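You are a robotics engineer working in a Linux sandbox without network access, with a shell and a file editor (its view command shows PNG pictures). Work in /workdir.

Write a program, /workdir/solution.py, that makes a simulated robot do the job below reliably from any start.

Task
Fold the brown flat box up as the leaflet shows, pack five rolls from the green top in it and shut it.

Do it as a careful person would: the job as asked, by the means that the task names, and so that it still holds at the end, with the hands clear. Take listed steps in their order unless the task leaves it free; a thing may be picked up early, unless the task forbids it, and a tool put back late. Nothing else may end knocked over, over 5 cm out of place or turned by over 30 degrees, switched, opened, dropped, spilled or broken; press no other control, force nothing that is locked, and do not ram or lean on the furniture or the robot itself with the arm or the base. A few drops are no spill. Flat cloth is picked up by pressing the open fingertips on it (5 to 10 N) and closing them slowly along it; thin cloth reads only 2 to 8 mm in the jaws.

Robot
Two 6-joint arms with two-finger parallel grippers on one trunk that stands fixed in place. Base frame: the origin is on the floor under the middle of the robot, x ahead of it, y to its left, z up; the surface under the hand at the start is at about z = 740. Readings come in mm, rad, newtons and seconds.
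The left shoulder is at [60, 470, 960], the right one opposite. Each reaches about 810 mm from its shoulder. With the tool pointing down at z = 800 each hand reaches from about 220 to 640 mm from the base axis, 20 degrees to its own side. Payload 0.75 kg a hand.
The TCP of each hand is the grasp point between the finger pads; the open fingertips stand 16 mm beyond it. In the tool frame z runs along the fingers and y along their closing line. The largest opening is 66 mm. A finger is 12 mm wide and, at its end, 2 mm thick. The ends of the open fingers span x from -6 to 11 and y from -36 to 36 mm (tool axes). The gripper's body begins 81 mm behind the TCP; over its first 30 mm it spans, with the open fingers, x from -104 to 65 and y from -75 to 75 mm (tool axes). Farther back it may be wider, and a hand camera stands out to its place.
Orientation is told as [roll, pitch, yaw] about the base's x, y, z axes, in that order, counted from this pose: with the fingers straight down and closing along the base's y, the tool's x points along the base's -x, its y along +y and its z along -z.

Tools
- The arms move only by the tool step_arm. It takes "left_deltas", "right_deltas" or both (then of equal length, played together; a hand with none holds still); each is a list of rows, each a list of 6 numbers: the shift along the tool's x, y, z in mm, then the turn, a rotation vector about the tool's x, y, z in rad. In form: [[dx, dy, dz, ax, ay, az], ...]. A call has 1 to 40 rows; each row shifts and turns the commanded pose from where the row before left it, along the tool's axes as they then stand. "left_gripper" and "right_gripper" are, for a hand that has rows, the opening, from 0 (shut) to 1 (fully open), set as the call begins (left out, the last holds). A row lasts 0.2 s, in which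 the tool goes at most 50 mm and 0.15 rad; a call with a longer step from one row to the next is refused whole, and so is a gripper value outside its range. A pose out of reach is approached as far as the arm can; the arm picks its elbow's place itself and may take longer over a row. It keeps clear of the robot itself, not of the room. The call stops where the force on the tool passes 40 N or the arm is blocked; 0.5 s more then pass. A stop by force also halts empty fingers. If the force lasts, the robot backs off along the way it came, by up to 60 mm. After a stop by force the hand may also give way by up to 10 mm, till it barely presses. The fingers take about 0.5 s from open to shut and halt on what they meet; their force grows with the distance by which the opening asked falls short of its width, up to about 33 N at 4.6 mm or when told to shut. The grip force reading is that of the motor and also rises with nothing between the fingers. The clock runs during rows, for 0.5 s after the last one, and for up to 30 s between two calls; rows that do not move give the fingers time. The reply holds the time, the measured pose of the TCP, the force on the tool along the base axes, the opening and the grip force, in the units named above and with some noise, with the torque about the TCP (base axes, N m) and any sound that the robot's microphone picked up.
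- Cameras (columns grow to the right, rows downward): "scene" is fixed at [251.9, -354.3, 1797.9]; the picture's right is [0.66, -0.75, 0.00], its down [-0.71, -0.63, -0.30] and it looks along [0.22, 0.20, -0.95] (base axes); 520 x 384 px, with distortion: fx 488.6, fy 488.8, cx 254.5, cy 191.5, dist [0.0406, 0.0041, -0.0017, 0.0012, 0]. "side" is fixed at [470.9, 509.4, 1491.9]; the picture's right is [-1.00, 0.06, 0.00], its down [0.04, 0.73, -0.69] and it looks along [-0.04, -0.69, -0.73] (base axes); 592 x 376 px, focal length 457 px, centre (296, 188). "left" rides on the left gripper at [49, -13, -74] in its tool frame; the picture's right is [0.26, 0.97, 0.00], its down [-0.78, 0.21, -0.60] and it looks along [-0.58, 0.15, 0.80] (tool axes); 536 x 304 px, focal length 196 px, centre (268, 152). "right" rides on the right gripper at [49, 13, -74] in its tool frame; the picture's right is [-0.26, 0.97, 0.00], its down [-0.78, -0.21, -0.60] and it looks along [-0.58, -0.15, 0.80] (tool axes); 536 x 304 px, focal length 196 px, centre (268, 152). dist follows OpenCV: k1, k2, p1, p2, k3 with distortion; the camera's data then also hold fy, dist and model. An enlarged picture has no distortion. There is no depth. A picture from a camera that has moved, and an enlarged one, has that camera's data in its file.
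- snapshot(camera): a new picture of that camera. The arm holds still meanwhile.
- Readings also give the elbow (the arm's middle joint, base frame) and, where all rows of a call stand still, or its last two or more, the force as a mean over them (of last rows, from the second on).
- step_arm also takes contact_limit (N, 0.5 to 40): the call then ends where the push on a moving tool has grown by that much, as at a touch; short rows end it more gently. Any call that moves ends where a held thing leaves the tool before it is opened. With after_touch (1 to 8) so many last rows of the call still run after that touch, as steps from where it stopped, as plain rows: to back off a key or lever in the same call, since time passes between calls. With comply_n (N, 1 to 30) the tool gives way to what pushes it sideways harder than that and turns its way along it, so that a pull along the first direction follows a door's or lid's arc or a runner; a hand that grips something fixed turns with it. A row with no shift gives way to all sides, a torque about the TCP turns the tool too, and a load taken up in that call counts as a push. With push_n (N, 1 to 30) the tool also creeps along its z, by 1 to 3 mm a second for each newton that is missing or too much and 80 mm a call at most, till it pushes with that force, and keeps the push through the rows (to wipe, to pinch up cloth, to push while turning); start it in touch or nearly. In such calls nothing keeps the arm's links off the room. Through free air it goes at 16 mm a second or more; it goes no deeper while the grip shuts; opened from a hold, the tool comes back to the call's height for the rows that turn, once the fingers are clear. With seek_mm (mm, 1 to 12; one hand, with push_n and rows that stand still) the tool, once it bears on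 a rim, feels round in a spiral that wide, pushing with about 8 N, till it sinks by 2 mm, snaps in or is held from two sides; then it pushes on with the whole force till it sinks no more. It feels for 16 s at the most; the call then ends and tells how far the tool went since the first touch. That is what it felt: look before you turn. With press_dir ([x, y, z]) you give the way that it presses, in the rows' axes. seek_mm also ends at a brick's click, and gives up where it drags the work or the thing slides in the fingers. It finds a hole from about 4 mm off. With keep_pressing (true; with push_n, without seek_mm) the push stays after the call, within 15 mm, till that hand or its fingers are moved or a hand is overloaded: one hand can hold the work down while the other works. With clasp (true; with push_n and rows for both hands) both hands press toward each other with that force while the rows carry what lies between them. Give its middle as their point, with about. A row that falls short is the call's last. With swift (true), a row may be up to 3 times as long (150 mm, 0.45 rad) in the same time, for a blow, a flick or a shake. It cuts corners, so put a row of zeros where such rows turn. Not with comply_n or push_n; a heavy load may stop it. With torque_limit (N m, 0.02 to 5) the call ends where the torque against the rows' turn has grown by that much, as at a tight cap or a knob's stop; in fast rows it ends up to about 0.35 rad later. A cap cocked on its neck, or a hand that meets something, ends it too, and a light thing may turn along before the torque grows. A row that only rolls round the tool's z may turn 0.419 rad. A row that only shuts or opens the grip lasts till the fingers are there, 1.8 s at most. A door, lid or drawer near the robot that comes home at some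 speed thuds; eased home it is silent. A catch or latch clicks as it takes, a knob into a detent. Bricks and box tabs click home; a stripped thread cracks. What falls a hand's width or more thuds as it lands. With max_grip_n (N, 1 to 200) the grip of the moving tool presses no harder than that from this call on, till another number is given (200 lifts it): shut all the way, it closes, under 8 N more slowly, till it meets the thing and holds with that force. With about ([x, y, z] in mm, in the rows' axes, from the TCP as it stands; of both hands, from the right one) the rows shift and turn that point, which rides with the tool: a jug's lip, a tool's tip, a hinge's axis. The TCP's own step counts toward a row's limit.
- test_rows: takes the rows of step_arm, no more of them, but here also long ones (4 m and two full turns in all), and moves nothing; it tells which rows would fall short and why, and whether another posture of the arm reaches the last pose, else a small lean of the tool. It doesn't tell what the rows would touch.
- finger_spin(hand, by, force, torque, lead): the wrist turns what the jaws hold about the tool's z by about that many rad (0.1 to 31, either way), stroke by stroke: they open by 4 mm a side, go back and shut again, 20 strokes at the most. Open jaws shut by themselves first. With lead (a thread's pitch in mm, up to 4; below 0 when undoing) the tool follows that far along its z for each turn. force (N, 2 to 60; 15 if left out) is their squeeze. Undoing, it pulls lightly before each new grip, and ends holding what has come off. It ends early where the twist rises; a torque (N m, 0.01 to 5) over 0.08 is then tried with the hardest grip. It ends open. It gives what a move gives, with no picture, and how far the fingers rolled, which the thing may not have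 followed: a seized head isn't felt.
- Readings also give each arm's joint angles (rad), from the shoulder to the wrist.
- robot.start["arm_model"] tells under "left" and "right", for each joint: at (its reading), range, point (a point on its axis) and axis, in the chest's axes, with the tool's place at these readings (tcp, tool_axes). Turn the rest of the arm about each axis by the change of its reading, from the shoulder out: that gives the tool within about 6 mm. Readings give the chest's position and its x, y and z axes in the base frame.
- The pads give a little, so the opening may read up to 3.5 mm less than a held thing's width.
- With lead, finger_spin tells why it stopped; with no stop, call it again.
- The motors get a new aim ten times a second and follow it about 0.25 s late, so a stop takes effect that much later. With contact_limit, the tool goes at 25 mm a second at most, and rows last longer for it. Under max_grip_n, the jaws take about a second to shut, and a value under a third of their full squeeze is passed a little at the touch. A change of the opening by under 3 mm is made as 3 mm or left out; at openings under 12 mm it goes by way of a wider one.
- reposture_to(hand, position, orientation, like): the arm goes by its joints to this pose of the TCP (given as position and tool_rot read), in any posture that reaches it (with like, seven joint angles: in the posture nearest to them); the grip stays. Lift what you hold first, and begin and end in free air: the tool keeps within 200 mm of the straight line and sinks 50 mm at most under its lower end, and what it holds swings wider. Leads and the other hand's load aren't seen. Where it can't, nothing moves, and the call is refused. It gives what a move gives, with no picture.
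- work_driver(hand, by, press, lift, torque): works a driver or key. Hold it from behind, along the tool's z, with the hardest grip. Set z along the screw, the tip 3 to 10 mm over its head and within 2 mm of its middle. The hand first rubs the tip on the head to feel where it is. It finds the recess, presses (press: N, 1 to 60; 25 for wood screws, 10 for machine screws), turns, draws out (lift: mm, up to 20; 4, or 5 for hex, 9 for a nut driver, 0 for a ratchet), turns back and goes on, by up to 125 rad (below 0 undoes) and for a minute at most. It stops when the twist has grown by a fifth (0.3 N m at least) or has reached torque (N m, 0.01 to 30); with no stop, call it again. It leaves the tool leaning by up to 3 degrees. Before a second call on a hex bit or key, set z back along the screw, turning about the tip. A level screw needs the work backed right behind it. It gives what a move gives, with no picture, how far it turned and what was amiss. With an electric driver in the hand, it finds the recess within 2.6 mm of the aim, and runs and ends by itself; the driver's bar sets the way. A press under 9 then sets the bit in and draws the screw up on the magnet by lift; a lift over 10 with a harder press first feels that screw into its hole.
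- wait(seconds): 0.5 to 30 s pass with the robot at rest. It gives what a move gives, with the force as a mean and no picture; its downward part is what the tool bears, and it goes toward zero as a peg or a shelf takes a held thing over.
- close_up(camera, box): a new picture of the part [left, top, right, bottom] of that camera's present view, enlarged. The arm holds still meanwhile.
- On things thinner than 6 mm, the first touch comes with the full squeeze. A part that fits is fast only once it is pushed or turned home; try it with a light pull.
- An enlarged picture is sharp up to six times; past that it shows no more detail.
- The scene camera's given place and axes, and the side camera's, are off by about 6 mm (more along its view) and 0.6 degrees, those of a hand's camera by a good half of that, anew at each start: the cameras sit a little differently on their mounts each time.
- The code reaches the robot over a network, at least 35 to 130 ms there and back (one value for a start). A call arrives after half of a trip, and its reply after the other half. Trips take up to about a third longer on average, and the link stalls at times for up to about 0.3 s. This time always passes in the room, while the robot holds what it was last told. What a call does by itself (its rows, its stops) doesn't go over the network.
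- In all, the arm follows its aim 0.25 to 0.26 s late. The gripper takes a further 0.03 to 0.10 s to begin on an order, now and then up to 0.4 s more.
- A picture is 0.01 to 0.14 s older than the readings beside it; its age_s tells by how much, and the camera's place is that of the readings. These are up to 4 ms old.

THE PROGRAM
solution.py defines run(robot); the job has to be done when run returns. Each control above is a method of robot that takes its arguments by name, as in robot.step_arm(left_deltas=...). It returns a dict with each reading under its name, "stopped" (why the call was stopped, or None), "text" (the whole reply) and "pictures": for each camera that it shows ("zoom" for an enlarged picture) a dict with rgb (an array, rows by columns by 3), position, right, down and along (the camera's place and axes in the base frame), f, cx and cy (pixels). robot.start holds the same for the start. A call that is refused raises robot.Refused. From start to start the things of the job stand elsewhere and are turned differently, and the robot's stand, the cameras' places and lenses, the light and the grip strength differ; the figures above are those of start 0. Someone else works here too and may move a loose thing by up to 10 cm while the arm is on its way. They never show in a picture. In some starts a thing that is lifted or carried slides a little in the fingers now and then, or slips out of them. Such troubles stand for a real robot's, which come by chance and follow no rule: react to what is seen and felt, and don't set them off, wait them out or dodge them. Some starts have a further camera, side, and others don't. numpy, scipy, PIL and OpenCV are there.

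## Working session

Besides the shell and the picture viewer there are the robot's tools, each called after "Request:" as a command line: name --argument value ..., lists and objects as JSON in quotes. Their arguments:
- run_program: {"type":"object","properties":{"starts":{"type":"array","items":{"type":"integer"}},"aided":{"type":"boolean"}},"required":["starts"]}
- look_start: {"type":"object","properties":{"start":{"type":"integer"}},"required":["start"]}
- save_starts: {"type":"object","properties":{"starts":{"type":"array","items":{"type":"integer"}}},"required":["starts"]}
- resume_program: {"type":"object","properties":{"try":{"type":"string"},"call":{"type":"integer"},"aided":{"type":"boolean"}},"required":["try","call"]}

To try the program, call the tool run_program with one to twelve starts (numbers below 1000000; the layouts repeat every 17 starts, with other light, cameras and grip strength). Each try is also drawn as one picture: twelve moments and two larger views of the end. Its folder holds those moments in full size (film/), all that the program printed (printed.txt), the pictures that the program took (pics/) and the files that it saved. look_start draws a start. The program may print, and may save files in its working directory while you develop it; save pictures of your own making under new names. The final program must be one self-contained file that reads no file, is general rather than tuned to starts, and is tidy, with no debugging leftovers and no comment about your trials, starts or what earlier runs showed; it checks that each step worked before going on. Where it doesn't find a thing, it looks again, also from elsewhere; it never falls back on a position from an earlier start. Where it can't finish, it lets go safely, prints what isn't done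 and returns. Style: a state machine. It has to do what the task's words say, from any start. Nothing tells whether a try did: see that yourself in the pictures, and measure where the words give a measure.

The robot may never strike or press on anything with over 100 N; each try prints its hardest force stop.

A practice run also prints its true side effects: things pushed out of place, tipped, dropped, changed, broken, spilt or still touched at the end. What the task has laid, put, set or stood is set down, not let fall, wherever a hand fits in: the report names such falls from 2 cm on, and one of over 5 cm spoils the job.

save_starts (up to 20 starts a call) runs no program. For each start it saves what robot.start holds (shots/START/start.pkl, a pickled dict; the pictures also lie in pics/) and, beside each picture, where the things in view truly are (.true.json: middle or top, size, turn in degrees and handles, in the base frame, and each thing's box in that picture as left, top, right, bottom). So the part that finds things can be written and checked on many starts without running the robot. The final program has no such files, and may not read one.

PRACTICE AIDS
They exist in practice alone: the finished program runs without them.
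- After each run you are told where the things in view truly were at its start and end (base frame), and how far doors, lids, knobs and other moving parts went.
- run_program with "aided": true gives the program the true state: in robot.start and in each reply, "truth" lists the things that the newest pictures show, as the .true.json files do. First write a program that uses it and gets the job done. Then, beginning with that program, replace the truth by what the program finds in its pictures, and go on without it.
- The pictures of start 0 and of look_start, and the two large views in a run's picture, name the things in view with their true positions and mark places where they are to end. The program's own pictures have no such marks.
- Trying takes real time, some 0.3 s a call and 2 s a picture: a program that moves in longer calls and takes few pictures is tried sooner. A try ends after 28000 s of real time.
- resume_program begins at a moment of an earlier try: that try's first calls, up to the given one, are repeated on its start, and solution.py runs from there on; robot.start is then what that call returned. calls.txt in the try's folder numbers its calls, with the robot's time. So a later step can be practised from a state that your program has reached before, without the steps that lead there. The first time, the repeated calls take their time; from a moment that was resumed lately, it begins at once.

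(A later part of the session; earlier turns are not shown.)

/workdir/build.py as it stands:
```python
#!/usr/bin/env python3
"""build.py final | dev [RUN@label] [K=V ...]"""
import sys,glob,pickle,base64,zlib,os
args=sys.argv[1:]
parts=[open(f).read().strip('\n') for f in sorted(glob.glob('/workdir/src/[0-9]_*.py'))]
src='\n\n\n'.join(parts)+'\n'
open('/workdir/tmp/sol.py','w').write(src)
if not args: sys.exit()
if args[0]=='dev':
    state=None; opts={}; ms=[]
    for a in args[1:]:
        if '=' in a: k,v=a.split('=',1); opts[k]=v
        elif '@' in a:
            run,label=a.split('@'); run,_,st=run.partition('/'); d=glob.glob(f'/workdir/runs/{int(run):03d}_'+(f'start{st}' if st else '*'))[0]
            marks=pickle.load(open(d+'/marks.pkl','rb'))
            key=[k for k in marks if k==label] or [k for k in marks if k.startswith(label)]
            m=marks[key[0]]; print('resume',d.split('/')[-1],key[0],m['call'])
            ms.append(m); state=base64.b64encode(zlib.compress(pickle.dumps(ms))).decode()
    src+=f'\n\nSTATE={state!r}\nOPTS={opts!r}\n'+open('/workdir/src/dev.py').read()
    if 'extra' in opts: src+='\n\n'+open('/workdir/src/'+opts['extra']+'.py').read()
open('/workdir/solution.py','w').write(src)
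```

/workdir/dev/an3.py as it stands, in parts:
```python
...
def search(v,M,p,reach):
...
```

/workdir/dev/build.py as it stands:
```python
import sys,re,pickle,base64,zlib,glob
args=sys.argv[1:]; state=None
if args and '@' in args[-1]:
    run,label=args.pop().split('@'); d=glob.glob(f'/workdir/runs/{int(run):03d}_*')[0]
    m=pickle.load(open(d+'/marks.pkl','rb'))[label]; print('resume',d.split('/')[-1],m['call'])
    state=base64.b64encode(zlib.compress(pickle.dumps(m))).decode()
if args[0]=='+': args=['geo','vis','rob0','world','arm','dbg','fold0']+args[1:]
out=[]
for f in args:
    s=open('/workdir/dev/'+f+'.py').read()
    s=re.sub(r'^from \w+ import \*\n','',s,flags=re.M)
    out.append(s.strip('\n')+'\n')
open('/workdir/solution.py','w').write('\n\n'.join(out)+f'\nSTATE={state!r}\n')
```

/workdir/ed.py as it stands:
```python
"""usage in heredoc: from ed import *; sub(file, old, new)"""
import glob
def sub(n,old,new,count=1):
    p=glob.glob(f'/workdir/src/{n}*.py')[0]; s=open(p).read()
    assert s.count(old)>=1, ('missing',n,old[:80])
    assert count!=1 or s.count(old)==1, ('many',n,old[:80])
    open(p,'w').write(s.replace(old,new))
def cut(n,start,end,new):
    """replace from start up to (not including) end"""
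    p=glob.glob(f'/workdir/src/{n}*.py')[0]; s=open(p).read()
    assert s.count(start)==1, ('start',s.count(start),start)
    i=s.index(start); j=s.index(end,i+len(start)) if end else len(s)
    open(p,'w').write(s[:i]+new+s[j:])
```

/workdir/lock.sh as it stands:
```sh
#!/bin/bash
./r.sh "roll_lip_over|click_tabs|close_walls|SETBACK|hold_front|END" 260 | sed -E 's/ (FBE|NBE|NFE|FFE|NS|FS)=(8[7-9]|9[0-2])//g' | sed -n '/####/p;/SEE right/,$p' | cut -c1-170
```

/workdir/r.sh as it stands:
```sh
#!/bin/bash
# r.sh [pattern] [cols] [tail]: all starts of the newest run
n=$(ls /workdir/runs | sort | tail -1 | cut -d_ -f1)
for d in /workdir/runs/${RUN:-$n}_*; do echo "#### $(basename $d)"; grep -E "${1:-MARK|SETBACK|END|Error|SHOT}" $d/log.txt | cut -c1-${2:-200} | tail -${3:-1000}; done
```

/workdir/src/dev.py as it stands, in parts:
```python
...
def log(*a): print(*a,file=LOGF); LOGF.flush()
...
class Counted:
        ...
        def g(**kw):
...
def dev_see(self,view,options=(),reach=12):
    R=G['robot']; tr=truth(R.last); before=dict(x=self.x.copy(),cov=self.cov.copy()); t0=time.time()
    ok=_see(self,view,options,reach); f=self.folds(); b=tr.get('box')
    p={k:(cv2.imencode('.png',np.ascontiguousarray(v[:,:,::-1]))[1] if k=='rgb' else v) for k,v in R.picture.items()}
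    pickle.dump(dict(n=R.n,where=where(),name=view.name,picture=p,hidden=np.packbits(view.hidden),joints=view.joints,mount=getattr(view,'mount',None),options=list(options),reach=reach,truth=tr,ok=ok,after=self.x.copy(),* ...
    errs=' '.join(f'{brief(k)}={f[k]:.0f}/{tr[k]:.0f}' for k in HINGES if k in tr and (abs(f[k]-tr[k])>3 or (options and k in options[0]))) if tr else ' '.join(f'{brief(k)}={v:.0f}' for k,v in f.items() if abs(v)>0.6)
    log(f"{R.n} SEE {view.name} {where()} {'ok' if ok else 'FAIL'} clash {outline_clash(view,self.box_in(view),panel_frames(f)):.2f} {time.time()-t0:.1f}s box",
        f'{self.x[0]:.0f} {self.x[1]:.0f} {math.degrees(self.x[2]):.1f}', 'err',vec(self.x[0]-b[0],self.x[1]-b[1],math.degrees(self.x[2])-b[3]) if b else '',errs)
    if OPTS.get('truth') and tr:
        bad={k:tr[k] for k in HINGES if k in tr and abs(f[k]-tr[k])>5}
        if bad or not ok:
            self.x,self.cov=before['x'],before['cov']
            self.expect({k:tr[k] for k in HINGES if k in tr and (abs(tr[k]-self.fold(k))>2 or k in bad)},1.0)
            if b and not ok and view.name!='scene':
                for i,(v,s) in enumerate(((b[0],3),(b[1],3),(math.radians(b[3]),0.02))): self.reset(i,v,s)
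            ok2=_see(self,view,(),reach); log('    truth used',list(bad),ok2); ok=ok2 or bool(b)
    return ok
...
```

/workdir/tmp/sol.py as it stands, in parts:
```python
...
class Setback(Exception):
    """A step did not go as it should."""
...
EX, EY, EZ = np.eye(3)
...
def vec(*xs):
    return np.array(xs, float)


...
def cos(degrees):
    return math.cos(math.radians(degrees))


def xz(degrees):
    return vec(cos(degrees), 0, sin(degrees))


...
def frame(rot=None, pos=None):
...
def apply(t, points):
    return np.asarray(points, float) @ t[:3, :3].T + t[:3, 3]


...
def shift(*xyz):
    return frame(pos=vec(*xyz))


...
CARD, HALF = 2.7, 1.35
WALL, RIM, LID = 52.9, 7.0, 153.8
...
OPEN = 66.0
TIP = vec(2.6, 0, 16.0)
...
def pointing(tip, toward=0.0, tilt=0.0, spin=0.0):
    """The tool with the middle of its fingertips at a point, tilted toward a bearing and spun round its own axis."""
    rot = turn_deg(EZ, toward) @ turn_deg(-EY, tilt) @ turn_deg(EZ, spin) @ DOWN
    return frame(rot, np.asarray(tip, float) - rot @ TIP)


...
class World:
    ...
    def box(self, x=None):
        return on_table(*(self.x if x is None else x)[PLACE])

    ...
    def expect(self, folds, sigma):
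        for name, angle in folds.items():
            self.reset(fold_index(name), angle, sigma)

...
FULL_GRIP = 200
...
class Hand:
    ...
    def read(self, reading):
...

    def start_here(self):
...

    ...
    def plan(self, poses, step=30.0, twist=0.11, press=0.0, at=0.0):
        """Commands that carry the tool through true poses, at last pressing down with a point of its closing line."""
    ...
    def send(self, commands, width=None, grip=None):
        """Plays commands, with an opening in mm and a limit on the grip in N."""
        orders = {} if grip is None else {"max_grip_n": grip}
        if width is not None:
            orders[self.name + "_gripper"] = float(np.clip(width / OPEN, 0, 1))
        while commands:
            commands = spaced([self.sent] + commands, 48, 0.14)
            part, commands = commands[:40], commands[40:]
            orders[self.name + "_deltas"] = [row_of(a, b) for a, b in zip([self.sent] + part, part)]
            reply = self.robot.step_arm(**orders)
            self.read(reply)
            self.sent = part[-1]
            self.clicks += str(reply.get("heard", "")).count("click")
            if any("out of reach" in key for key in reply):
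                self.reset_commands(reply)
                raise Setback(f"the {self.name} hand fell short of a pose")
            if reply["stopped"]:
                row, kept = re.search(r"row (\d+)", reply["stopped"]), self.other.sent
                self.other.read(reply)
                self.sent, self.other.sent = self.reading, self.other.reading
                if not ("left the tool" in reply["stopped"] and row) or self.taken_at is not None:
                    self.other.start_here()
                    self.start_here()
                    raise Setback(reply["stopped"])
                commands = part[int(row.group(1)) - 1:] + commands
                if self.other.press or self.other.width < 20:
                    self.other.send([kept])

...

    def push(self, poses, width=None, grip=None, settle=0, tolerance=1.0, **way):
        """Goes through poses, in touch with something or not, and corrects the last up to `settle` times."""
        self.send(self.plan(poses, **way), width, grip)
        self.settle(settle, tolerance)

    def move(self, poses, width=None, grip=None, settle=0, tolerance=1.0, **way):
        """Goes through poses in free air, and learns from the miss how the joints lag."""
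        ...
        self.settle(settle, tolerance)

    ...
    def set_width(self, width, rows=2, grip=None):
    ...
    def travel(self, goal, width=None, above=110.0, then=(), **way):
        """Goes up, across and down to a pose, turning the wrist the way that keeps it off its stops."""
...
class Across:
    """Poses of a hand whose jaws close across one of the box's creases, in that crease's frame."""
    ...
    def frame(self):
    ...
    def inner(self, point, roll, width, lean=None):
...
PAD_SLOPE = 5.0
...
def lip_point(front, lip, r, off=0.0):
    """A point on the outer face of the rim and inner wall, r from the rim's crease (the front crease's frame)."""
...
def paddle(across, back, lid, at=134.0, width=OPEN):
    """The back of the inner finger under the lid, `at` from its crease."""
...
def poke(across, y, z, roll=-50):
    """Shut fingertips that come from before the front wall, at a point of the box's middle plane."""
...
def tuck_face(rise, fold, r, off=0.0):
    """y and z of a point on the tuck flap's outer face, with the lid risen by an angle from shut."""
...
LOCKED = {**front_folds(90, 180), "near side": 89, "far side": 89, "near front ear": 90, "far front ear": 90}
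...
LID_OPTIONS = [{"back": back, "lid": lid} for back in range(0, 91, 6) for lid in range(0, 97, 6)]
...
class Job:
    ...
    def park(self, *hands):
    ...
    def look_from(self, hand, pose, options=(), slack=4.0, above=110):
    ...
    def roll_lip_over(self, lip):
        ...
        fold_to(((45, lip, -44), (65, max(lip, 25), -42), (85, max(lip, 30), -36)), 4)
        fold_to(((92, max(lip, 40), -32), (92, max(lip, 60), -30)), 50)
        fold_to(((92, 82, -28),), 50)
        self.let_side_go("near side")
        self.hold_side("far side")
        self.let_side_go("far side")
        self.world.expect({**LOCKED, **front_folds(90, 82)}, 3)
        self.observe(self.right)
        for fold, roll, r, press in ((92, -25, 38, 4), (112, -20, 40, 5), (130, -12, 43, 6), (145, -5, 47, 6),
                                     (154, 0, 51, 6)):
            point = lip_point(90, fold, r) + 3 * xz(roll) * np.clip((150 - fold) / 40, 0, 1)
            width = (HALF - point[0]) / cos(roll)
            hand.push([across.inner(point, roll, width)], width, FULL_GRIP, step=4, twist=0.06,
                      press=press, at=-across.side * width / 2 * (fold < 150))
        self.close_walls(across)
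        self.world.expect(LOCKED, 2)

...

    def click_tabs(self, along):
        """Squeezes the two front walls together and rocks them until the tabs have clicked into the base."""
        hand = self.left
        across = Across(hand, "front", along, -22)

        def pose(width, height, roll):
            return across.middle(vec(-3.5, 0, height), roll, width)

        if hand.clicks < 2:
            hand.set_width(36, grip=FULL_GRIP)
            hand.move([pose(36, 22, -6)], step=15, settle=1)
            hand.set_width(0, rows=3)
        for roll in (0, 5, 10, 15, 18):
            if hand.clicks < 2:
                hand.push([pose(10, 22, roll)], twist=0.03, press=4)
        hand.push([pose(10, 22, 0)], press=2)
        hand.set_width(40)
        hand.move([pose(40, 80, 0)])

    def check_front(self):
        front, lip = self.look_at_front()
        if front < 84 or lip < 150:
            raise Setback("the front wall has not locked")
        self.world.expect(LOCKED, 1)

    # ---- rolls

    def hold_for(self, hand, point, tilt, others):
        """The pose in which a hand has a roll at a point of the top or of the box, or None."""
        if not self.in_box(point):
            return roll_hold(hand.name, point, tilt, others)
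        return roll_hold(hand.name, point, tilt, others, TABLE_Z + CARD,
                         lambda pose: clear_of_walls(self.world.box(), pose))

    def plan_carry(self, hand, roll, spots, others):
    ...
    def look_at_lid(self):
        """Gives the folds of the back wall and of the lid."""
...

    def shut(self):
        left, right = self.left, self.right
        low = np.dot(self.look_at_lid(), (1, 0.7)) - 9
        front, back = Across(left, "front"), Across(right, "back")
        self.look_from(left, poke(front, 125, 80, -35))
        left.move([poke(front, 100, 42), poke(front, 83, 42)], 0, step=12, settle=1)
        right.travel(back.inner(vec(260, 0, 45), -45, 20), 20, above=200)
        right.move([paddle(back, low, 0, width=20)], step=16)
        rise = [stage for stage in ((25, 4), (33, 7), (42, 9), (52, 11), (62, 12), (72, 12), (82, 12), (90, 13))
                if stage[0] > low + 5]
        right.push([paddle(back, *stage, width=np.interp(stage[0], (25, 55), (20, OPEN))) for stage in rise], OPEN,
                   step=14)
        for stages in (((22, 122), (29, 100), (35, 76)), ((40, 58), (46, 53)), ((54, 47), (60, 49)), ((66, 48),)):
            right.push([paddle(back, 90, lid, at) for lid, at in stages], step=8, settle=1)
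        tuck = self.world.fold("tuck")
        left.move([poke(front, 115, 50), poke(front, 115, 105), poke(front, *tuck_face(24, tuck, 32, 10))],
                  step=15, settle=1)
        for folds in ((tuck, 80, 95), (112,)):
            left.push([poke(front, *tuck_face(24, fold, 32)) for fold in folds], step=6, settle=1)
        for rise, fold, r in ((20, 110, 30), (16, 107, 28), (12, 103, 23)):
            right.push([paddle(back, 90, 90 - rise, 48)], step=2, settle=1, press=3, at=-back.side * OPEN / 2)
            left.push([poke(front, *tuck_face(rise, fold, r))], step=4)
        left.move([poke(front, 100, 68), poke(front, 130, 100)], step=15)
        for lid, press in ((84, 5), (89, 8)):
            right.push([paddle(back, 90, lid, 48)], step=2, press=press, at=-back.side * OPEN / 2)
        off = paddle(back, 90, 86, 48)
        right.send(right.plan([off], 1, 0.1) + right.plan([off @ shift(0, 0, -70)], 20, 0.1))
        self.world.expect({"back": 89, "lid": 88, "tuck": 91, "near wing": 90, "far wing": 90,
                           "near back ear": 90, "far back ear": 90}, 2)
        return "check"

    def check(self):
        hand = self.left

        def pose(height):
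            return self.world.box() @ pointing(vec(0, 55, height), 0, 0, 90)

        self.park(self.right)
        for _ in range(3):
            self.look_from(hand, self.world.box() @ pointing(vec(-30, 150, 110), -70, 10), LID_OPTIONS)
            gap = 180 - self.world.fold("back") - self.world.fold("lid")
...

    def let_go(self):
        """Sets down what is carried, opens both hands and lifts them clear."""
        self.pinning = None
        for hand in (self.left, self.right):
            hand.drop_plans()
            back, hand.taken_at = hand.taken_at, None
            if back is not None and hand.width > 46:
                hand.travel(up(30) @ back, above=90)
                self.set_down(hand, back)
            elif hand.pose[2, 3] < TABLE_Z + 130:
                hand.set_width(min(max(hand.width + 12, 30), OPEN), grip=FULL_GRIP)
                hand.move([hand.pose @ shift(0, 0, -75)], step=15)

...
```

```bash
cd /workdir; python3 - <<'E'
from ed import *
cut(4,'''            if any("out of reach" in key for key in reply):''','''    def push(self, poses''','''            trouble = reply["stopped"] or next((key for key in reply if "out of reach" in key), None)
            if trouble:
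                row, kept = re.search(r"row (\\d+)", trouble), self.other.sent
                self.other.read(reply)
                self.other.sent = self.other.reading
                self.reset_commands(reply)
                if not ("left the tool" in trouble and row) or self.taken_at is not None:
                    self.other.start_here()
                    self.start_here()
                    raise Setback(trouble)
                commands = part[int(row.group(1)) - 1:] + commands
                if self.other.press or self.other.width < 20:
                    self.other.send([kept])

    def reset_commands(self, reply):
        """After a stop the commanded pose is not known; this makes it that of the readings."""
        position, angles, joints = (list(reply[f"{self.name}_{key}"]) for key in ("position", "tool_rot", "joint angles"))
        self.sent = self.reading
        with contextlib.suppress(self.robot.Refused):
            self.robot.reposture_to(hand=self.name, position=position, orientation=angles, like=joints)

''')
cut(6,'''        for fold, roll, r, press in ((92, -25, 38, 4)''','''    def click_tabs(self''','''        self.push_lip_down()
        self.world.expect(LOCKED, 2)

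    def push_lip_down(self):
        """Leads the inner wall down to the front wall. At last the jaws are rolled, to lift its tabs over the base."""
        hand = self.left
        across = Across(hand, "front", -35)
        for fold, roll, r, press in ((92, -25, 38, 4), (112, -20, 40, 5), (130, -12, 43, 6), (145, -3, 47, 6),
                                     (154, 6, 51, 6), (160, 14, 52, 4), (180, 14, 52, 3)):
            point = lip_point(90, fold, r) + 3 * xz(roll) * np.clip((150 - fold) / 40, 0, 1)
            top = vec(HALF, 0, WALL) - point
            width = max(top[0] / cos(roll), top @ xz(roll + PAD_SLOPE * -1))
            pose = across.inner(point, roll, width, np.interp(roll, (-20, 6), (-10, -22)))
            hand.push([pose], width if fold < 180 else 0, FULL_GRIP, step=4, twist=0.06, press=press,
                      at=-across.side * width / 2 * (fold < 150))
        hand.set_width(0, rows=3)
        if hand.width > 21:
            raise Setback("the inner wall does not come to the front wall")

''')
sub(6,"top @ xz(roll + PAD_SLOPE * -1)","top @ xz(roll - PAD_SLOPE)")
E
./build.py dev 075/1@lock truth=1 stop=lid_flaps setbacks=0; sed -i 's/close_walls/push_lip_down/' lock.sh
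```

```text
resume 075_start1 lock.390 390
```

Request:
resume_program --try "075_start1" --call 390 --aided true

```text
start 1: the program ran to its end; ended at 711 s after 52 calls; force stops 0; side effects: none; picture: runs/079_start1/film.png
truly, at the start (base frame, mm): brown flat box middle [531.0, -317.0, 741.0], turned 179.0 degrees; roll middle [351.0, 13.0, 750.0], turned -102.0 degrees; brown flat box inside top [531.0, -319.0, 743.0], turned 179.0 degrees; roll middle [556.0, 134.0, 750.0], turned 54.0 degrees; roll middle [578.0, -17.0, 750.0], turned 122.0 degrees; roll middle [490.0, -44.0, 750.0], turned -22.0 degrees; roll middle [433.0, 121.0, 750.0], turned -58.0 degrees; brown flat box right side middle [398.0, -314.0, 741.0], turned to 0.0 degrees (shut 90.0, open 0.0); brown flat box right front ear middle [401.0, -207.0, 741.0], turned to -0.0 degrees (shut 90.0, open 0.0); brown flat box front wall middle [534.0, -209.0, 741.0], turned to -0.0 degrees (shut 90.0, open 0.0); brown flat box right back ear middle [396.0, -422.0, 741.0], turned to 0.0 degrees (shut 90.0, open 0.0); brown flat box back wall middle [529.0, -425.0, 741.0], turned to -0.0 degrees (shut 90.0, open 0.0); brown flat box wall top middle [534.0, -179.0, 741.0], turned to -0.0 degrees (shut 90.0, open 0.0); brown flat box inner wall middle [535.0, -150.0, 741.0], turned to -0.0 degrees (shut 90.0, open 0.0); brown flat box left side middle [665.0, -320.0, 741.0], turned to 0.0 degrees (shut 90.0, open 0.0); brown flat box left front ear middle [667.0, -212.0, 741.0], turned to -0.0 degrees (shut 90.0, open 0.0)
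truly, at the end (base frame, mm): brown flat box middle [398.0, -77.0, 742.0], turned -180.0 degrees; roll middle [330.0, 215.0, 750.0], turned 44.0 degrees; brown flat box inside top [398.0, -79.0, 743.0], turned -180.0 degrees; roll middle [398.0, 213.0, 750.0], turned -52.0 degrees; roll middle [460.0, 214.0, 750.0], turned -77.0 degrees; roll middle [526.0, 215.0, 750.0], turned 163.0 degrees; roll middle [593.0, 215.0, 750.0], turned 2.0 degrees; brown flat box left side middle [505.0, -76.0, 768.0], turned to 88.8 degrees (shut 90.0, open 0.0); brown flat box left back ear middle [476.0, -155.0, 769.0], turned to 89.2 degrees (shut 90.0, open 0.0); brown flat box wall top middle [397.0, 2.0, 795.0], turned to 79.5 degrees (shut 90.0, open 0.0); brown flat box front wall middle [397.0, 5.0, 768.0], turned to 89.6 degrees (shut 90.0, open 0.0); brown flat box inner wall middle [397.0, -2.0, 770.0], turned to 99.6 degrees (shut 90.0, open 0.0); brown flat box right front ear middle [319.0, 1.0, 769.0], turned to 89.6 degrees (shut 90.0, open 0.0); brown flat box left front ear middle [475.0, 2.0, 769.0], turned to 89.6 degrees (shut 90.0, open 0.0); brown flat box back wall middle [398.0, -185.0, 742.0], turned to -0.2 degrees (shut 90.0, open 0.0); brown flat box right side middle [291.0, -78.0, 768.0], turned to 88.8 degrees (shut 90.0, open 0.0)
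truly, parts that move: brown flat box right side turns from 90 (shut) to 0 (open) degrees: 0 at the start, 0 to 92 on the way, 88.8 at the end; brown flat box right front ear turns from 90 (shut) to 0 (open) degrees: -0 at the start, -0 to 90.8 on the way, 89.6 at the end; brown flat box front wall turns from 90 (shut) to 0 (open) degrees: -0 at the start, -0 to 90.5 on the way, 89.6 at the end; brown flat box right back ear turns from 90 (shut) to 0 (open) degrees: 0 at the start, 0 to 88.5 on the way, 87.6 at the end; brown flat box back wall turns from 90 (shut) to 0 (open) degrees: -0 at the start, -0.2 to 0.2 on the way, -0.2 at the end; brown flat box wall top turns from 90 (shut) to 0 (open) degrees: -0 at the start, -0 to 98.4 on the way, 79.5 at the end; brown flat box inner wall turns from 90 (shut) to 0 (open) degrees: -0 at the start, -0 to 110 on the way, 99.6 at the end; brown flat box left side turns from 90 (shut) to 0 (open) degrees: 0 at the start, 0 to 91.5 on the way, 88.8 at the end
```

```bash
cd /workdir; ./lock.sh
```

```text
#### 079_start1
417 SEE right roll_lip_over:1486 ok clash 0.01 0.1s box 399 -83 -0.8 err [-5.8 -4.7  0.2] rim=62/80 inner=20/9
418 681s push_lip_down:1500 L3 tip -36,71,41 miss -1,6,-6 w40 g0 F-9,14,9 | front=90 inner=11 rim=92 box 405 -74 -1 
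419 682s push_lip_down:1500 L3 tip -35,70,31 miss 0,5,-5 w40 g1 F-7,12,9 | front=90 inner=23 rim=98 box 405 -74 -1 
420 683s push_lip_down:1500 L3 tip -36,71,21 miss -1,6,-7 w35 g2 F-2,3,1 | front=90 inner=42 rim=98 box 405 -74 -1 [stopped: stopped in row 3 (left hand): the held thing 
422 685s push_lip_down:1500 L1 tip -36,71,21 miss -1,5,-7 w35 g2 F3,-2,9 | front=90 inner=43 rim=98 box 405 -74 -1 
423 686s push_lip_down:1500 L3 tip -43,74,8 miss -8,7,-13 w31 g3 F-6,16,9 | front=90 inner=57 rim=98 box 402 -72 0 
424 688s push_lip_down:1500 L3 tip -44,73,7 miss -9,4,-10 w31 g6 F-7,19,12 | front=90 inner=60 rim=97 box 402 -74 0 
425 690s push_lip_down:1500 L3 tip -42,73,10 miss -7,-0,-6 w35 g13 F-6,18,11 | front=90 inner=62 rim=96 box 402 -76 0 
426 692s push_lip_down:1500 L3 tip -42,80,11 miss -7,-2,-0 w14 g10 F-3,7,0 | front=90 inner=110 rim=70 box 402 -79 0 
427 693s push_lip_down:1502 L3 tip -42,80,12 miss -7,-2,0 w14 g20 F3,-5,1 | front=90 inner=110 rim=70 box 402 -79 0 
428 694s click_tabs:1515 L2 tip -42,80,12 miss -7,-2,1 w36 g0 F3,-4,-0 | front=90 inner=108 rim=70 box 402 -79 0 
429 696s click_tabs:1516 L4 tip -46,81,16 miss -6,3,-8 w36 g0 F8,-16,-6 | front=90 inner=108 rim=70 box 401 -78 0 
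430 697s click_tabs:1516 L1 tip -45,79,20 miss -5,1,-3 w36 g0 F6,-12,-7 | front=90 inner=108 rim=70 box 401 -78 0 
431 698s click_tabs:1517 L3 tip -44,78,21 miss -4,0,-2 w10 g21 F5,-12,0 | front=90 inner=108 rim=70 box 401 -78 0 UP 744 1 
432 700s click_tabs:1520 L4 tip -43,80,21 miss -3,2,-2 w9 g21 F-6,15,14 | front=90 inner=109 rim=70 box 401 -76 0 
433 701s click_tabs:1520 L3 tip -43,80,21 miss -3,2,-3 w10 g21 F-6,16,14 | front=90 inner=110 rim=69 box 401 -76 0 
434 702s click_tabs:1520 L3 tip -43,80,20 miss -3,2,-3 w11 g22 F-6,19,13 | front=90 inner=110 rim=69 box 401 -77 0 
435 703s click_tabs:1520 L3 tip -44,79,20 miss -4,1,-4 w14 g20 F-6,20,14 | front=90 inner=104 rim=76 box 401 -79 0 
436 704s click_tabs:1520 L2 tip -44,79,19 miss -4,1,-4 w16 g21 F-7,21,13 | front=90 inner=101 rim=79 box 401 -80 0 [heard: click, click]
437 706s click_tabs:1521 L4 tip -47,79,17 miss -7,1,-6 w8 g20 F7,-17,0 | front=90 inner=101 rim=80 box 398 -77 0 
438 707s click_tabs:1522 L2 tip -47,80,17 miss -7,2,-6 w40 g0 F7,-17,-5 | front=90 inner=100 rim=80 box 398 -77 0 
439 708s click_tabs:1523 L2 tip -44,79,77 miss -4,1,-4 w40 g0 F1,-4,-6 | front=90 inner=100 rim=80 box 398 -77 0 
END real 42 offsets [ 0.2  0.   0.1  0.8  0.2 -0.6] [ 0.6 -0.3  0.8 -2.9  1.1 -1.4]
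```

```bash
cd /workdir; for s in 15 0; do sed -n '/MARK shut/,$p' runs/070_start$s/log.txt | sed -E 's/ (FBE|NBE|NFE|FFE|NS|FS|front|inner|rim)=[0-9]+//g' | cut -c1-170 | head -52; echo; done
```

```text
=== MARK shut.727 real 630
728 1140s look_at_lid:1778 R14 tip -149,-171,200 miss 1,-1,-0 w66 g0 F-4,-8,-0 | NW=86 tuck=69 box 386 17 1 
729 SEE right look_at_lid:1778 ok clash 0.01 1.0s box 390 16 1.1 err [ 4.4 -1.2  0.1]/81
730 1145s shut:1804 L14 tip 1,128,79 miss 1,1,1 w66 g0 F3,-1,5 | NW=86 tuck=69 box 386 17 1 
731 SEE left shut:1804 ok clash 0.01 0.1s box 390 16 0.9 err [ 4.3 -1.1 -0.1]/81
732 1147s shut:1805 L6 tip -1,87,38 miss -1,2,-2 w0 g20 F-7,7,6 | NW=86 box 386 17 1 
733 1148s shut:1805 L1 tip 0,86,38 miss 0,1,-2 w0 g21 F-8,5,4 | NW=86 box 386 17 1 
734 1152s shut:1806 R17 tip 2,-347,41 miss 2,1,2 w20 g0 F-7,1,5 | tuck=69 box 386 17 1 
735 1154s shut:1807 R5 tip 4,-282,35 miss 4,-1,1 w20 g0 F-8,-2,6 | FW=87 tuck=69 box 386 17 1 
736 1159s shut:1810 R24 tip 4,-80,161 miss 4,-2,1 w66 g0 F-9,-9,2 | FW=87 lid=11 NW=86 tuck=69 box 386 17 1 
737 1162s shut:1813 R11 tip 2,-64,95 miss 2,0,2 w66 g0 F2,-1,6 | back=90 FW=87 lid=33 box 386 17 1 
738 1163s shut:1813 R1 tip 2,-66,91 miss 2,-2,-1 w66 g0 F2,-0,6 | back=90 lid=33 box 386 17 1 
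739 1164s shut:1813 R4 tip 5,-68,72 miss 5,1,4 w66 g0 F-5,-4,7 | back=90 lid=42 box 386 17 1 
740 1165s shut:1813 R1 tip 4,-69,69 miss 4,-0,2 w66 g0 F-2,-1,6 | back=90 lid=44 box 386 17 1 
741 1166s shut:1813 R3 tip 4,-65,59 miss 4,-1,3 w66 g0 F-9,-8,6 | back=90 lid=56 tuck=69 box 387 17 1 
742 1167s shut:1813 R1 tip 5,-63,58 miss 5,0,1 w66 g0 F3,-1,7 | back=90 lid=57 tuck=69 box 388 17 1 
743 1168s shut:1813 R1 tip 5,-61,55 miss 5,0,3 w66 g0 F-9,-7,6 | back=90 lid=61 tuck=69 box 388 17 1 
744 1169s shut:1813 R1 tip 4,-62,54 miss 4,0,3 w66 g0 F-1,-1,6 | back=90 lid=62 tuck=69 box 388 17 1 
745 1171s shut:1815 L9 tip -1,92,99 miss -1,1,-1 w0 g21 F-8,6,2 | back=90 lid=63 tuck=69 box 388 17 1 
746 1172s shut:1815 L1 tip 0,92,100 miss 0,0,0 w0 g21 F-2,1,-7 | back=90 lid=63 tuck=69 box 387 17 1 
747 1174s shut:1818 L6 tip 0,74,83 miss 0,1,-1 w0 g21 F-7,8,4 | back=90 lid=64 tuck=92 box 387 17 1 
748 1175s shut:1818 L1 tip 1,72,85 miss 1,-0,1 w0 g22 F0,2,-6 | back=90 lid=65 tuck=93 box 387 17 1 
749 1176s shut:1818 L2 tip 1,65,81 miss 1,2,-1 w0 g22 F-7,10,4 | back=90 lid=65 tuck=105 box 387 17 1 
750 1177s shut:1818 L1 tip 1,64,83 miss 1,1,1 w0 g22 F-1,4,-6 | back=90 lid=65 tuck=107 box 387 17 1 
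751 1178s shut:1820 R2 tip 4,-64,46 miss 4,-4,-2 w66 g0 F-8,-7,8 | back=86 lid=77 tuck=104 box 387 17 1 
752 1179s shut:1820 R1 tip 4,-61,49 miss 4,-1,0 w66 g0 F1,-0,4 | back=86 lid=74 tuck=103 box 387 17 1 
753 1180s shut:1821 L3 tip 2,68,74 miss 2,1,-0 w0 g22 F3,0,4 | back=86 lid=74 tuck=97 box 387 17 1 
754 1181s shut:1820 R2 tip 4,-62,46 miss 4,-3,1 w66 g0 F-8,-6,10 | back=86 lid=77 tuck=92 box 387 15 1 
755 1182s shut:1820 R1 tip 4,-60,46 miss 4,-1,1 w66 g0 F2,-2,5 | back=86 lid=77 tuck=93 box 388 17 1 
756 1183s shut:1821 L3 tip 3,71,65 miss 3,2,-1 w0 g21 F2,-2,4 | back=86 lid=77 tuck=94 box 387 18 0 
757 1184s shut:1820 R2 tip 4,-60,43 miss 4,-2,1 w66 g0 F-7,-5,9 | back=86 lid=81 tuck=93 box 387 17 0 
758 1185s shut:1820 R1 tip 4,-59,43 miss 4,-1,0 w66 g0 F-1,-0,4 | back=87 lid=81 tuck=93 box 388 18 0 
759 1186s shut:1821 L2 tip 0,73,59 miss 0,2,-2 w0 g21 F3,-2,2 | back=87 lid=81 tuck=93 box 388 18 0 
760 1188s shut:1822 L6 tip 2,132,98 miss 2,0,0 w0 g21 F8,-6,-6 | back=87 FW=88 lid=81 tuck=93 box 388 18 0 
761 1189s shut:1824 R3 tip 4,-61,35 miss 4,-3,-3 w66 g0 F-4,-4,9 | back=87 FW=88 lid=90 tuck=89 box 387 18 0 
762 1191s shut:1824 R3 tip 4,-61,31 miss 4,-4,-2 w66 g0 F-1,0,14 | back=88 FW=88 lid=95 tuck=85 box 387 17 0 
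763 1193s shut:1826 R7 tip 1,-105,86 miss 1,2,1 w66 g0 F8,6,-6 | back=88 lid=95 tuck=85 box 387 18 0 
=== MARK check.763 real 690
764 1197s park:1262 R17 tip -102,-613,244 miss -0,2,-0 w66 g0 F-6,5,-5 | lid=95 NW=88 tuck=85 box 387 18 0 
765 1200s check:1839 L14 tip -30,150,111 miss -0,-0,1 w66 g0 F8,-7,-2 | lid=95 NW=88 tuck=85 box 387 18 0 
766 SEE left check:1839 ok clash 0.01 0.9s box 392 17 0.2 err [ 4.5 -0.7  0.2]/81 lid=93/95 tuck=91/85
767 1207s check:1846 L26 tip -1,56,97 miss -1,1,-3 w50 g0 F-11,13,-1 | FW=88 lid=95 NW=88 tuck=85 box 387 18 0 
768 1208s check:1847 L1 tip -0,55,90 miss -0,-0,-0 w50 g0 F3,-3,5 | FW=88 lid=95 NW=88 tuck=85 box 387 18 0 
769 1209s check:1847 L1 tip -1,55,89 miss -1,-0,-1 w50 g0 F0,-1,4 | FW=88 lid=95 NW=88 tuck=85 box 387 18 0 
770 1212s check:1848 L9 tip -3,60,49 miss -3,5,-7 w49 g0 F3,-5,16 | lid=95 NW=88 tuck=85 box 387 18 0 
771 1213s check:1849 L4 tip -1,56,109 miss -1,1,-1 w50 g0 F-2,2,-6 | FW=88 lid=95 NW=88 tuck=85 box 387 18 0 
772 1219s check:1839 L26 tip -30,150,110 miss -0,-0,-0 w66 g0 F10,-9,-2 | lid=95 NW=88 tuck=85 box 387 18 0 
773 SEE left check:1839 ok clash 0.01 0.9s box 392 17 0.1 err [ 4.6 -0.8  0.1]/81 lid=93/95 tuck=91/85
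774 1226s check:1846 L26 tip -1,57,98 miss -1,2,-2 w50 g0 F-11,14,-1 | FW=88 lid=95 NW=88 tuck=85 box 387 18 0 
775 1226s check:1847 L1 tip -1,55,90 miss -1,0,-0 w50 g0 F2,-1,4 | FW=88 lid=95 NW=88 tuck=85 box 387 18 0 
776 1229s check:1848 L9 tip -4,61,49 miss -4,6,-7 w49 g0 F-2,1,14 | lid=95 NW=88 tuck=85 box 387 18 0 
777 1230s check:1849 L4 tip -1,56,111 miss -1,1,1 w50 g0 F-1,3,-6 | lid=95 NW=88 tuck=85 box 387 18 0 

=== MARK shut.705 real 604
706 1080s look_at_lid:1778 R14 tip -148,-172,202 miss 2,-2,2 w66 g0 F-5,-10,-3 | NW=83 tuck=66 box 405 59 1 
707 SEE right look_at_lid:1778 ok clash 0.04 1.0s box 401 60 1.0 err [-4.3  1.1 -0. ]/82/86
708 1085s shut:1804 L14 tip 1,129,80 miss 1,1,2 w66 g0 F3,-2,5 | NW=83 tuck=66 box 405 59 1 
709 SEE left shut:1804 ok clash 0.01 0.1s box 401 59 1.0 err [-4.4  0.4 -0. ]/82
710 1087s shut:1805 L6 tip 4,86,40 miss 4,1,1 w0 g26 F-9,5,5 | NW=83 box 405 59 1 
711 1088s shut:1805 L1 tip 0,85,39 miss 0,-0,-1 w0 g26 F4,-2,2 | NW=83 box 405 59 1 
712 1092s shut:1806 R17 tip 2,-346,39 miss 2,3,0 w20 g0 F-8,-2,5 | tuck=66 box 405 59 1 
713 1094s shut:1807 R5 tip 6,-282,39 miss 6,-1,1 w20 g0 F-8,-3,6 | FW=89 tuck=66 box 405 59 1 
714 1099s shut:1810 R24 tip 4,-79,164 miss 4,-1,5 w66 g0 F-9,-9,2 | FW=89 lid=11 NW=83 tuck=66 box 405 60 1 
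715 1102s shut:1813 R11 tip 2,-62,99 miss 2,2,6 w66 g1 F1,0,6 | back=90 FW=89 lid=33 box 405 60 1 
716 1103s shut:1813 R1 tip -0,-64,94 miss -0,0,1 w66 g1 F0,-0,6 | back=90 lid=34 box 405 60 1 
717 1104s shut:1813 R4 tip 4,-66,76 miss 4,2,9 w66 g1 F-6,-6,6 | back=90 lid=40 box 405 61 1 
718 1105s shut:1813 R1 tip 4,-67,71 miss 4,1,4 w66 g1 F-0,-1,8 | back=90 lid=43 box 405 61 1 
719 1106s shut:1813 R3 tip 5,-64,64 miss 5,0,8 w66 g0 F-8,-10,8 | back=90 lid=50 box 406 61 1 
720 1107s shut:1813 R1 tip 4,-63,60 miss 4,0,4 w66 g1 F1,-1,8 | back=90 lid=55 tuck=66 box 406 61 1 
721 1108s shut:1813 R1 tip 4,-62,57 miss 4,-0,5 w66 g0 F-8,-9,8 | back=90 lid=58 tuck=66 box 406 61 1 
722 1109s shut:1813 R1 tip 4,-61,56 miss 4,1,4 w66 g1 F2,0,7 | back=90 lid=59 tuck=66 box 406 61 1 
723 1111s shut:1815 L9 tip 3,92,102 miss 3,-1,1 w0 g26 F-10,6,3 | back=90 lid=60 tuck=66 box 406 61 1 
724 1112s shut:1815 L1 tip 2,90,101 miss 2,-3,-1 w0 g26 F11,-5,-6 | back=90 lid=60 tuck=66 box 405 61 1 
725 1114s shut:1818 L6 tip 3,74,84 miss 3,1,-0 w0 g25 F-9,8,5 | back=90 lid=60 tuck=90 box 405 61 1 
726 1115s shut:1818 L1 tip 2,73,84 miss 2,0,-1 w0 g26 F-1,3,3 | back=90 lid=60 tuck=91 box 405 61 1 
727 1116s shut:1818 L2 tip 2,66,81 miss 2,3,-2 w0 g26 F-10,9,2 | back=90 lid=60 tuck=101 box 405 61 1 
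728 1117s shut:1818 L1 tip 2,65,82 miss 2,1,-1 w0 g25 F3,3,-7 | back=90 lid=59 tuck=103 box 405 61 1 
729 1118s shut:1820 R2 tip 5,-61,56 miss 5,-0,7 w66 g1 F-11,-12,13 | back=90 lid=59 tuck=105 box 406 62 1 
730 1118s shut:1820 R1 tip 5,-58,56 miss 5,2,7 w66 g0 F1,-4,10 | back=90 lid=58 tuck=108 box 407 65 2 
731 1120s shut:1821 L3 tip 2,68,75 miss 2,2,1 w0 g26 F3,-2,4 | back=89 lid=63 tuck=103 box 407 65 2 
732 1121s shut:1820 R2 tip 6,-59,53 miss 6,0,7 w66 g1 F-8,-7,10 | back=88 lid=65 tuck=101 box 407 65 2 
733 1122s shut:1820 R1 tip 5,-57,53 miss 5,2,7 w66 g1 F1,-2,8 | back=89 lid=64 tuck=102 box 407 65 2 
734 1123s shut:1821 L3 tip 2,70,68 miss 2,1,2 w0 g26 F3,-1,5 | back=89 lid=66 tuck=103 box 407 65 2 
735 1124s shut:1820 R2 tip 6,-58,50 miss 6,1,8 w66 g1 F-6,-6,13 | back=89 lid=67 tuck=101 box 407 65 2 
736 1125s shut:1820 R1 tip 6,-56,50 miss 6,2,7 w66 g1 F1,-4,12 | back=90 lid=66 tuck=102 box 407 65 2 
737 1126s shut:1821 L2 tip 2,73,62 miss 2,1,1 w0 g25 F2,-0,3 | back=90 lid=67 tuck=102 box 407 65 2 
738 1128s shut:1822 L6 tip -0,131,97 miss -0,-1,-0 w0 g26 F10,-4,-7 | back=90 FW=89 lid=70 tuck=67 box 407 65 2 
739 1129s shut:1824 R3 tip 4,-61,37 miss 4,-3,-0 w66 g2 F-8,-6,10 | back=88 FW=89 lid=84 tuck=58 box 406 65 2 
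740 1130s shut:1824 R3 tip 5,-60,34 miss 5,-3,1 w66 g0 F-5,-6,15 | back=88 FW=89 lid=88 tuck=40 box 406 65 2 
741 1132s shut:1826 R7 tip -3,-102,88 miss -3,5,3 w66 g0 F9,8,-7 | back=60 FW=89 lid=52 NW=84 box 406 67 2 
=== MARK check.741 real 663
742 1137s park:1262 R23 tip -113,-656,242 miss 1,2,-2 w66 g0 F-6,5,-4 | lid=47 tuck=52 box 406 67 2 
743 1141s check:1839 L14 tip -30,149,110 miss 0,-1,-0 w66 g0 F10,-7,-2 | NW=84 tuck=52 box 406 67 2 
744 SEE left check:1839 ok clash 0.01 0.9s box 401 65 1.9 err [-5.3 -2.  -0.1]/82 tuck=91/52 NW=90/84
!!! SETBACK check the lid does not stay shut check:1850
745 1143s let_go:1862 L2 tip -29,144,110 miss -1,1,-0 w66 g0 F10,-7,-3 | NW=84 tuck=52 box 406 67 2 
746 1144s let_go:1863 L5 tip -35,158,182 miss -2,1,-2 w66 g0 F-2,-0,-7 | NW=84 tuck=52 box 406 67 2 
747 1148s park:1262 L14 tip -94,367,244 miss -3,-2,0 w66 g0 F11,-3,2 | box 406 67 2 
748 SEE scene locate:1287 ok clash 0.00 0.2s box 401 65 1.8 err [-4.9 -1.5 -0.2]/82
749 SEE scene recover:1872 ok clash 0.01 1.0s box 401 67 1.9 err [-4.9 -0.5 -0.1]/82
749 SEE scene recover:1872 ok clash 0.01 0.4s box 401 67 1.9 err [-5.  -0.1 -0.1]/82
=== MARK shut.749 real 673
750 1153s look_at_lid:1778 R14 tip -149,-172,206 miss 1,-2,6 w66 g0 F-6,-10,-2 | back=51 FW=89 lid=47 NW=84 tuck=52 box 406 67 2 
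751 SEE right look_at_lid:1778 ok clash 0.02 1.0s box 402 65 2.6 err [-4.  -2.   0.6] back=52/51 lid=46/47 tuck=58/52/86 NW=90/84
752 1158s shut:1804 L14 tip 2,127,79 miss 2,-1,1 w66 g0 F5,-0,4 | NW=84 tuck=52 box 406 67 2 
```

```bash
cd /workdir; python3 - <<'E'
from ed import *
sub(6,'''(112, -20, 40, 5), (130, -12, 43, 6), (145, -3, 47, 6),
                                     (154, 6, 51, 6), (160, 14, 52, 4)''','''(112, -20, 40, 5), (130, -12, 43, 5), (145, -3, 47, 5),
                                     (154, 6, 51, 5), (160, 14, 52, 4)''')
cut(6,'''    def shut(self):''','''    def let_go(self):''','''    def shut(self):
        back, lid = self.look_at_lid()
        front, behind = Across(self.left, "front"), Across(self.right, "back")
        self.look_from(self.left, poke(front, 125, 80, -35))
        self.left.move([poke(front, 100, 42), poke(front, 83, 42)], 0, step=12, settle=1)
        self.right.travel(behind.inner(vec(260, 0, 45), -45, 20), 20, above=200)
        if lid < 25:
            self.swing_lid_up(behind, back + 0.7 * lid - 9)
        else:
            self.push_back_wall_up(behind, back, lid)
        for rise in (36, 30, 25):
            reached = self.lower_lid(behind, rise)
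        if reached > 33:
            raise Setback("the lid's wings do not go in")
        self.tuck_in(front, behind, reached)
        for rise in (7, 3):
            self.lower_lid(behind, rise)
        off = paddle(behind, 90, 84, 48)
        self.right.send(self.right.plan([off], 1, 0.1) + self.right.plan([off @ shift(0, 0, -70)], 20, 0.1))
        self.world.expect({"back": 88, "lid": 90, "tuck": 88, "near wing": 88, "far wing": 88,
                           "near back ear": 90, "far back ear": 90}, 2)
        return "check"

    def check(self):
        hand = self.left

        def pose(height):
            return self.world.box() @ pointing(vec(0, 55, height), 0, 0, 90)

        self.park(self.right)
        for least in (-9, 3, 6):
            self.look_from(hand, self.world.box() @ pointing(vec(-30, 150, 110), -70, 10), LID_OPTIONS)
            gap = 180 - self.world.fold("back") - self.world.fold("lid")
            if gap > 14:
                break
            if gap < least:
                self.park()
                return "done"
            hand.travel(pose(100), 50)
            hand.move([pose(90)], step=10, settle=1)
            hand.push([pose(60), pose(54)], step=4, press=2 + max(least, 0), settle=2)
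            hand.send(hand.plan([pose(60)], 2, 0.1) + hand.plan([pose(110)], 25, 0.1))
        raise Setback("the lid does not stay shut")

''')
sub(6,'''    # ---- rolls
''','''    # ---- lid

    def swing_lid_up(self, across, low):
        """Goes under the open lid and carries it over the upright back wall."""
        hand = self.right
        hand.move([paddle(across, low, 0, width=20)], step=16)
        rise = [stage for stage in ((25, 4), (33, 7), (42, 9), (52, 11), (62, 12), (72, 12), (82, 12), (90, 13))
                if stage[0] > low + 5]
        hand.push([paddle(across, *stage, width=np.interp(stage[0], (25, 55), (20, OPEN))) for stage in rise], OPEN,
                  step=14)
        for stages in (((22, 122), (29, 100), (35, 76)), ((40, 58), (46, 53))):
            hand.push([paddle(across, 90, lid, at) for lid, at in stages], step=8, settle=1)

    def push_back_wall_up(self, across, back, lid):
        """Sets the back wall upright under a lid that is folded already, and slides one finger up onto the lid."""
        hand = self.right
        path = [across.inner(44 * xz(fold) + 4.5 * EX, -45, 20) for fold in np.linspace(back - 30, 91, 6)]
        hand.move([shift(*across.frame[:3, 0] * 50) @ path[0], path[0]], step=25, settle=1)
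        hand.push(path, step=5, settle=1)
        hand.push([across.inner(vec(3, 0, WALL + 2), -45, 20)], step=3)
        for at, width in ((8, 20), (22, 35), (36, 50), (50, OPEN)):
            hand.push([paddle(across, 90, lid + 4, at, width)], width, step=5)

    def lower_lid(self, across, rise):
        """Presses the lid down, as hard as its wings need, until it is open by this angle; gives the angle reached."""
        hand, goal, press = self.right, paddle(across, 90, 90 - rise, 48), self.right.press
        fingertip = TIP - across.side * OPEN / 2 * EY
        for _ in range(4):
            hand.push([goal], step=3, press=press, at=-across.side * OPEN / 2)
            miss = (apply(hand.pose, fingertip) - apply(goal, fingertip)) @ across.frame[:3, :3] @ xz(90 - rise)
            if miss < 1.5 or press >= 18:
                break
            press = min(press + 0.6 * miss, 18)
        return rise + math.degrees(miss / 48)

    def tuck_in(self, front, behind, rise):
        """Holds the tuck flap bent in while the lid comes down, until its end is behind the front wall."""
        hand, tuck = self.left, self.world.fold("tuck")
        hand.move([poke(front, 115, 50), poke(front, 115, 105), poke(front, *tuck_face(rise, tuck, 32, 10))],
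                  step=15, settle=1)
        for folds in ((tuck, 80, 100), (118,)):
            hand.push([poke(front, *tuck_face(rise, fold, 32)) for fold in folds], step=6, settle=1)
        for aim, fold, r in ((20, 118, 30), (16, 114, 27), (12, 108, 22)):
            rise = max(self.lower_lid(behind, aim), 12)
            hand.push([poke(front, *tuck_face(rise, fold, r))], step=4)
        hand.move([poke(front, 100, 68), poke(front, 130, 100)], step=15)

    # ---- rolls
''')
E
./build.py dev 070/0@shut.705 070/0@shut.749 070/15@shut.727 truth=0 setbacks=1; sed -i "s/if OPTS.get('truth') and tr:/if OPTS.get('truth')=='1' and tr:/" src/dev.py;  ./build.py dev 070/0@shut.705 070/0@shut.749 070/15@shut.727 setbacks=1
cat > shut.sh <<'E'
#!/bin/bash
for d in /workdir/runs/${RUN:-$(ls /workdir/runs | sort | tail -1 | cut -d_ -f1)}_start${1:-*}; do echo "## $d"; sed -n '/MARK shut/,$p' $d/log.txt | sed -E 's/ (FBE|NBE|NFE|FFE|NS|FS|front|inner|rim)=[0-9/]+//g; s/ g[0-9]+ / /; s/^([0-9]+) [0-9]+s /\1 /' | cut -c1-150; done
E
chmod +x shut.sh
```

```text
resume 070_start0 shut.705 705
resume 070_start0 shut.749 749
resume 070_start15 shut.727 727
resume 070_start0 shut.705 705
resume 070_start0 shut.749 749
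resume 070_start15 shut.727 727
```

Request:
resume_program --try "070_start0" --call 705 --aided true

```text
start 0: the program ran to its end; ended at 1163 s after 47 calls; force stops 0; side effects: none; picture: runs/080_start0/film.png
truly, at the start (base frame, mm): brown flat box middle [449.0, -232.0, 741.0], turned -158.0 degrees; roll middle [477.0, 123.0, 750.0], turned 84.0 degrees; brown flat box inside top [449.0, -234.0, 743.0], turned -158.0 degrees; roll middle [327.0, 9.0, 750.0], turned -101.0 degrees; roll middle [566.0, 120.0, 750.0], turned 94.0 degrees; roll middle [440.0, 27.0, 750.0], turned 35.0 degrees; roll middle [355.0, 140.0, 750.0], turned -27.0 degrees; brown flat box right front ear middle [285.0, -182.0, 741.0], turned to -0.0 degrees (shut 90.0, open 0.0); brown flat box wall top middle [397.0, -104.0, 741.0], turned to -0.0 degrees (shut 90.0, open 0.0); brown flat box front wall middle [409.0, -132.0, 741.0], turned to -0.0 degrees (shut 90.0, open 0.0); brown flat box inner wall middle [387.0, -77.0, 741.0], turned to -0.0 degrees (shut 90.0, open 0.0); brown flat box right side middle [325.0, -282.0, 741.0], turned to 0.0 degrees (shut 90.0, open 0.0); brown flat box left front ear middle [532.0, -83.0, 741.0], turned to -0.0 degrees (shut 90.0, open 0.0); brown flat box right back ear middle [365.0, -382.0, 741.0], turned to 0.0 degrees (shut 90.0, open 0.0); brown flat box back wall middle [489.0, -333.0, 741.0], turned to -0.0 degrees (shut 90.0, open 0.0); brown flat box left side middle [572.0, -183.0, 741.0], turned to 0.0 degrees (shut 90.0, open 0.0)
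truly, at the end (base frame, mm): brown flat box middle [406.0, 64.0, 741.0], turned -179.0 degrees; roll middle [454.0, 23.0, 753.0], turned -66.0 degrees; brown flat box inside top [406.0, 63.0, 743.0], turned -179.0 degrees; roll middle [453.0, 100.0, 753.0], turned 36.0 degrees; roll middle [359.0, 18.0, 753.0], turned 41.0 degrees; roll middle [356.0, 99.0, 753.0], turned -2.0 degrees; roll middle [405.0, 60.0, 753.0], turned -47.0 degrees; hinge pin middle [389.0, 572.0, 759.0], turned -90.0 degrees; hinge pin middle [427.0, 572.0, 759.0], turned -90.0 degrees; hinge pin middle [465.0, 572.0, 759.0], turned -90.0 degrees; pin rest middle [445.0, 575.0, 750.0], turned -90.0 degrees; hinge pin middle [503.0, 572.0, 759.0], turned -90.0 degrees; brown flat box wall top middle [404.0, 143.0, 795.0], turned to 81.8 degrees (shut 90.0, open 0.0); brown flat box right front ear middle [327.0, 141.0, 768.0], turned to 89.6 degrees (shut 90.0, open 0.0); brown flat box front wall middle [404.0, 146.0, 768.0], turned to 89.5 degrees (shut 90.0, open 0.0); brown flat box inner wall middle [404.0, 139.0, 769.0], turned to 97.3 degrees (shut 90.0, open 0.0)
truly, parts that move: brown flat box right front ear turns from 90 (shut) to 0 (open) degrees: -0 at the start, -9.9 to 118.5 on the way, 89.6 at the end; brown flat box wall top turns from 90 (shut) to 0 (open) degrees: -0 at the start, -0.1 to 98.5 on the way, 81.8 at the end; brown flat box front wall turns from 90 (shut) to 0 (open) degrees: -0 at the start, -0.4 to 90.6 on the way, 89.5 at the end; brown flat box inner wall turns from 90 (shut) to 0 (open) degrees: -0 at the start, -1.4 to 109.2 on the way, 97.3 at the end; brown flat box right side turns from 90 (shut) to 0 (open) degrees: 0 at the start, 0 to 139.4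 on the way, 89.3 at the end; brown flat box left front ear turns from 90 (shut) to 0 (open) degrees: -0 at the start, -9.5 to 117.5 on the way, 89.6 at the end; brown flat box right back ear turns from 90 (shut) to 0 (open) degrees: 0 at the start, -9.8 to 165.3 on the way, 89.8 at the end; brown flat box back wall turns from 90 (shut) to 0 (open) degrees: -0 at the start, -2 to 90.5 on the way, 90.3 at the end
```

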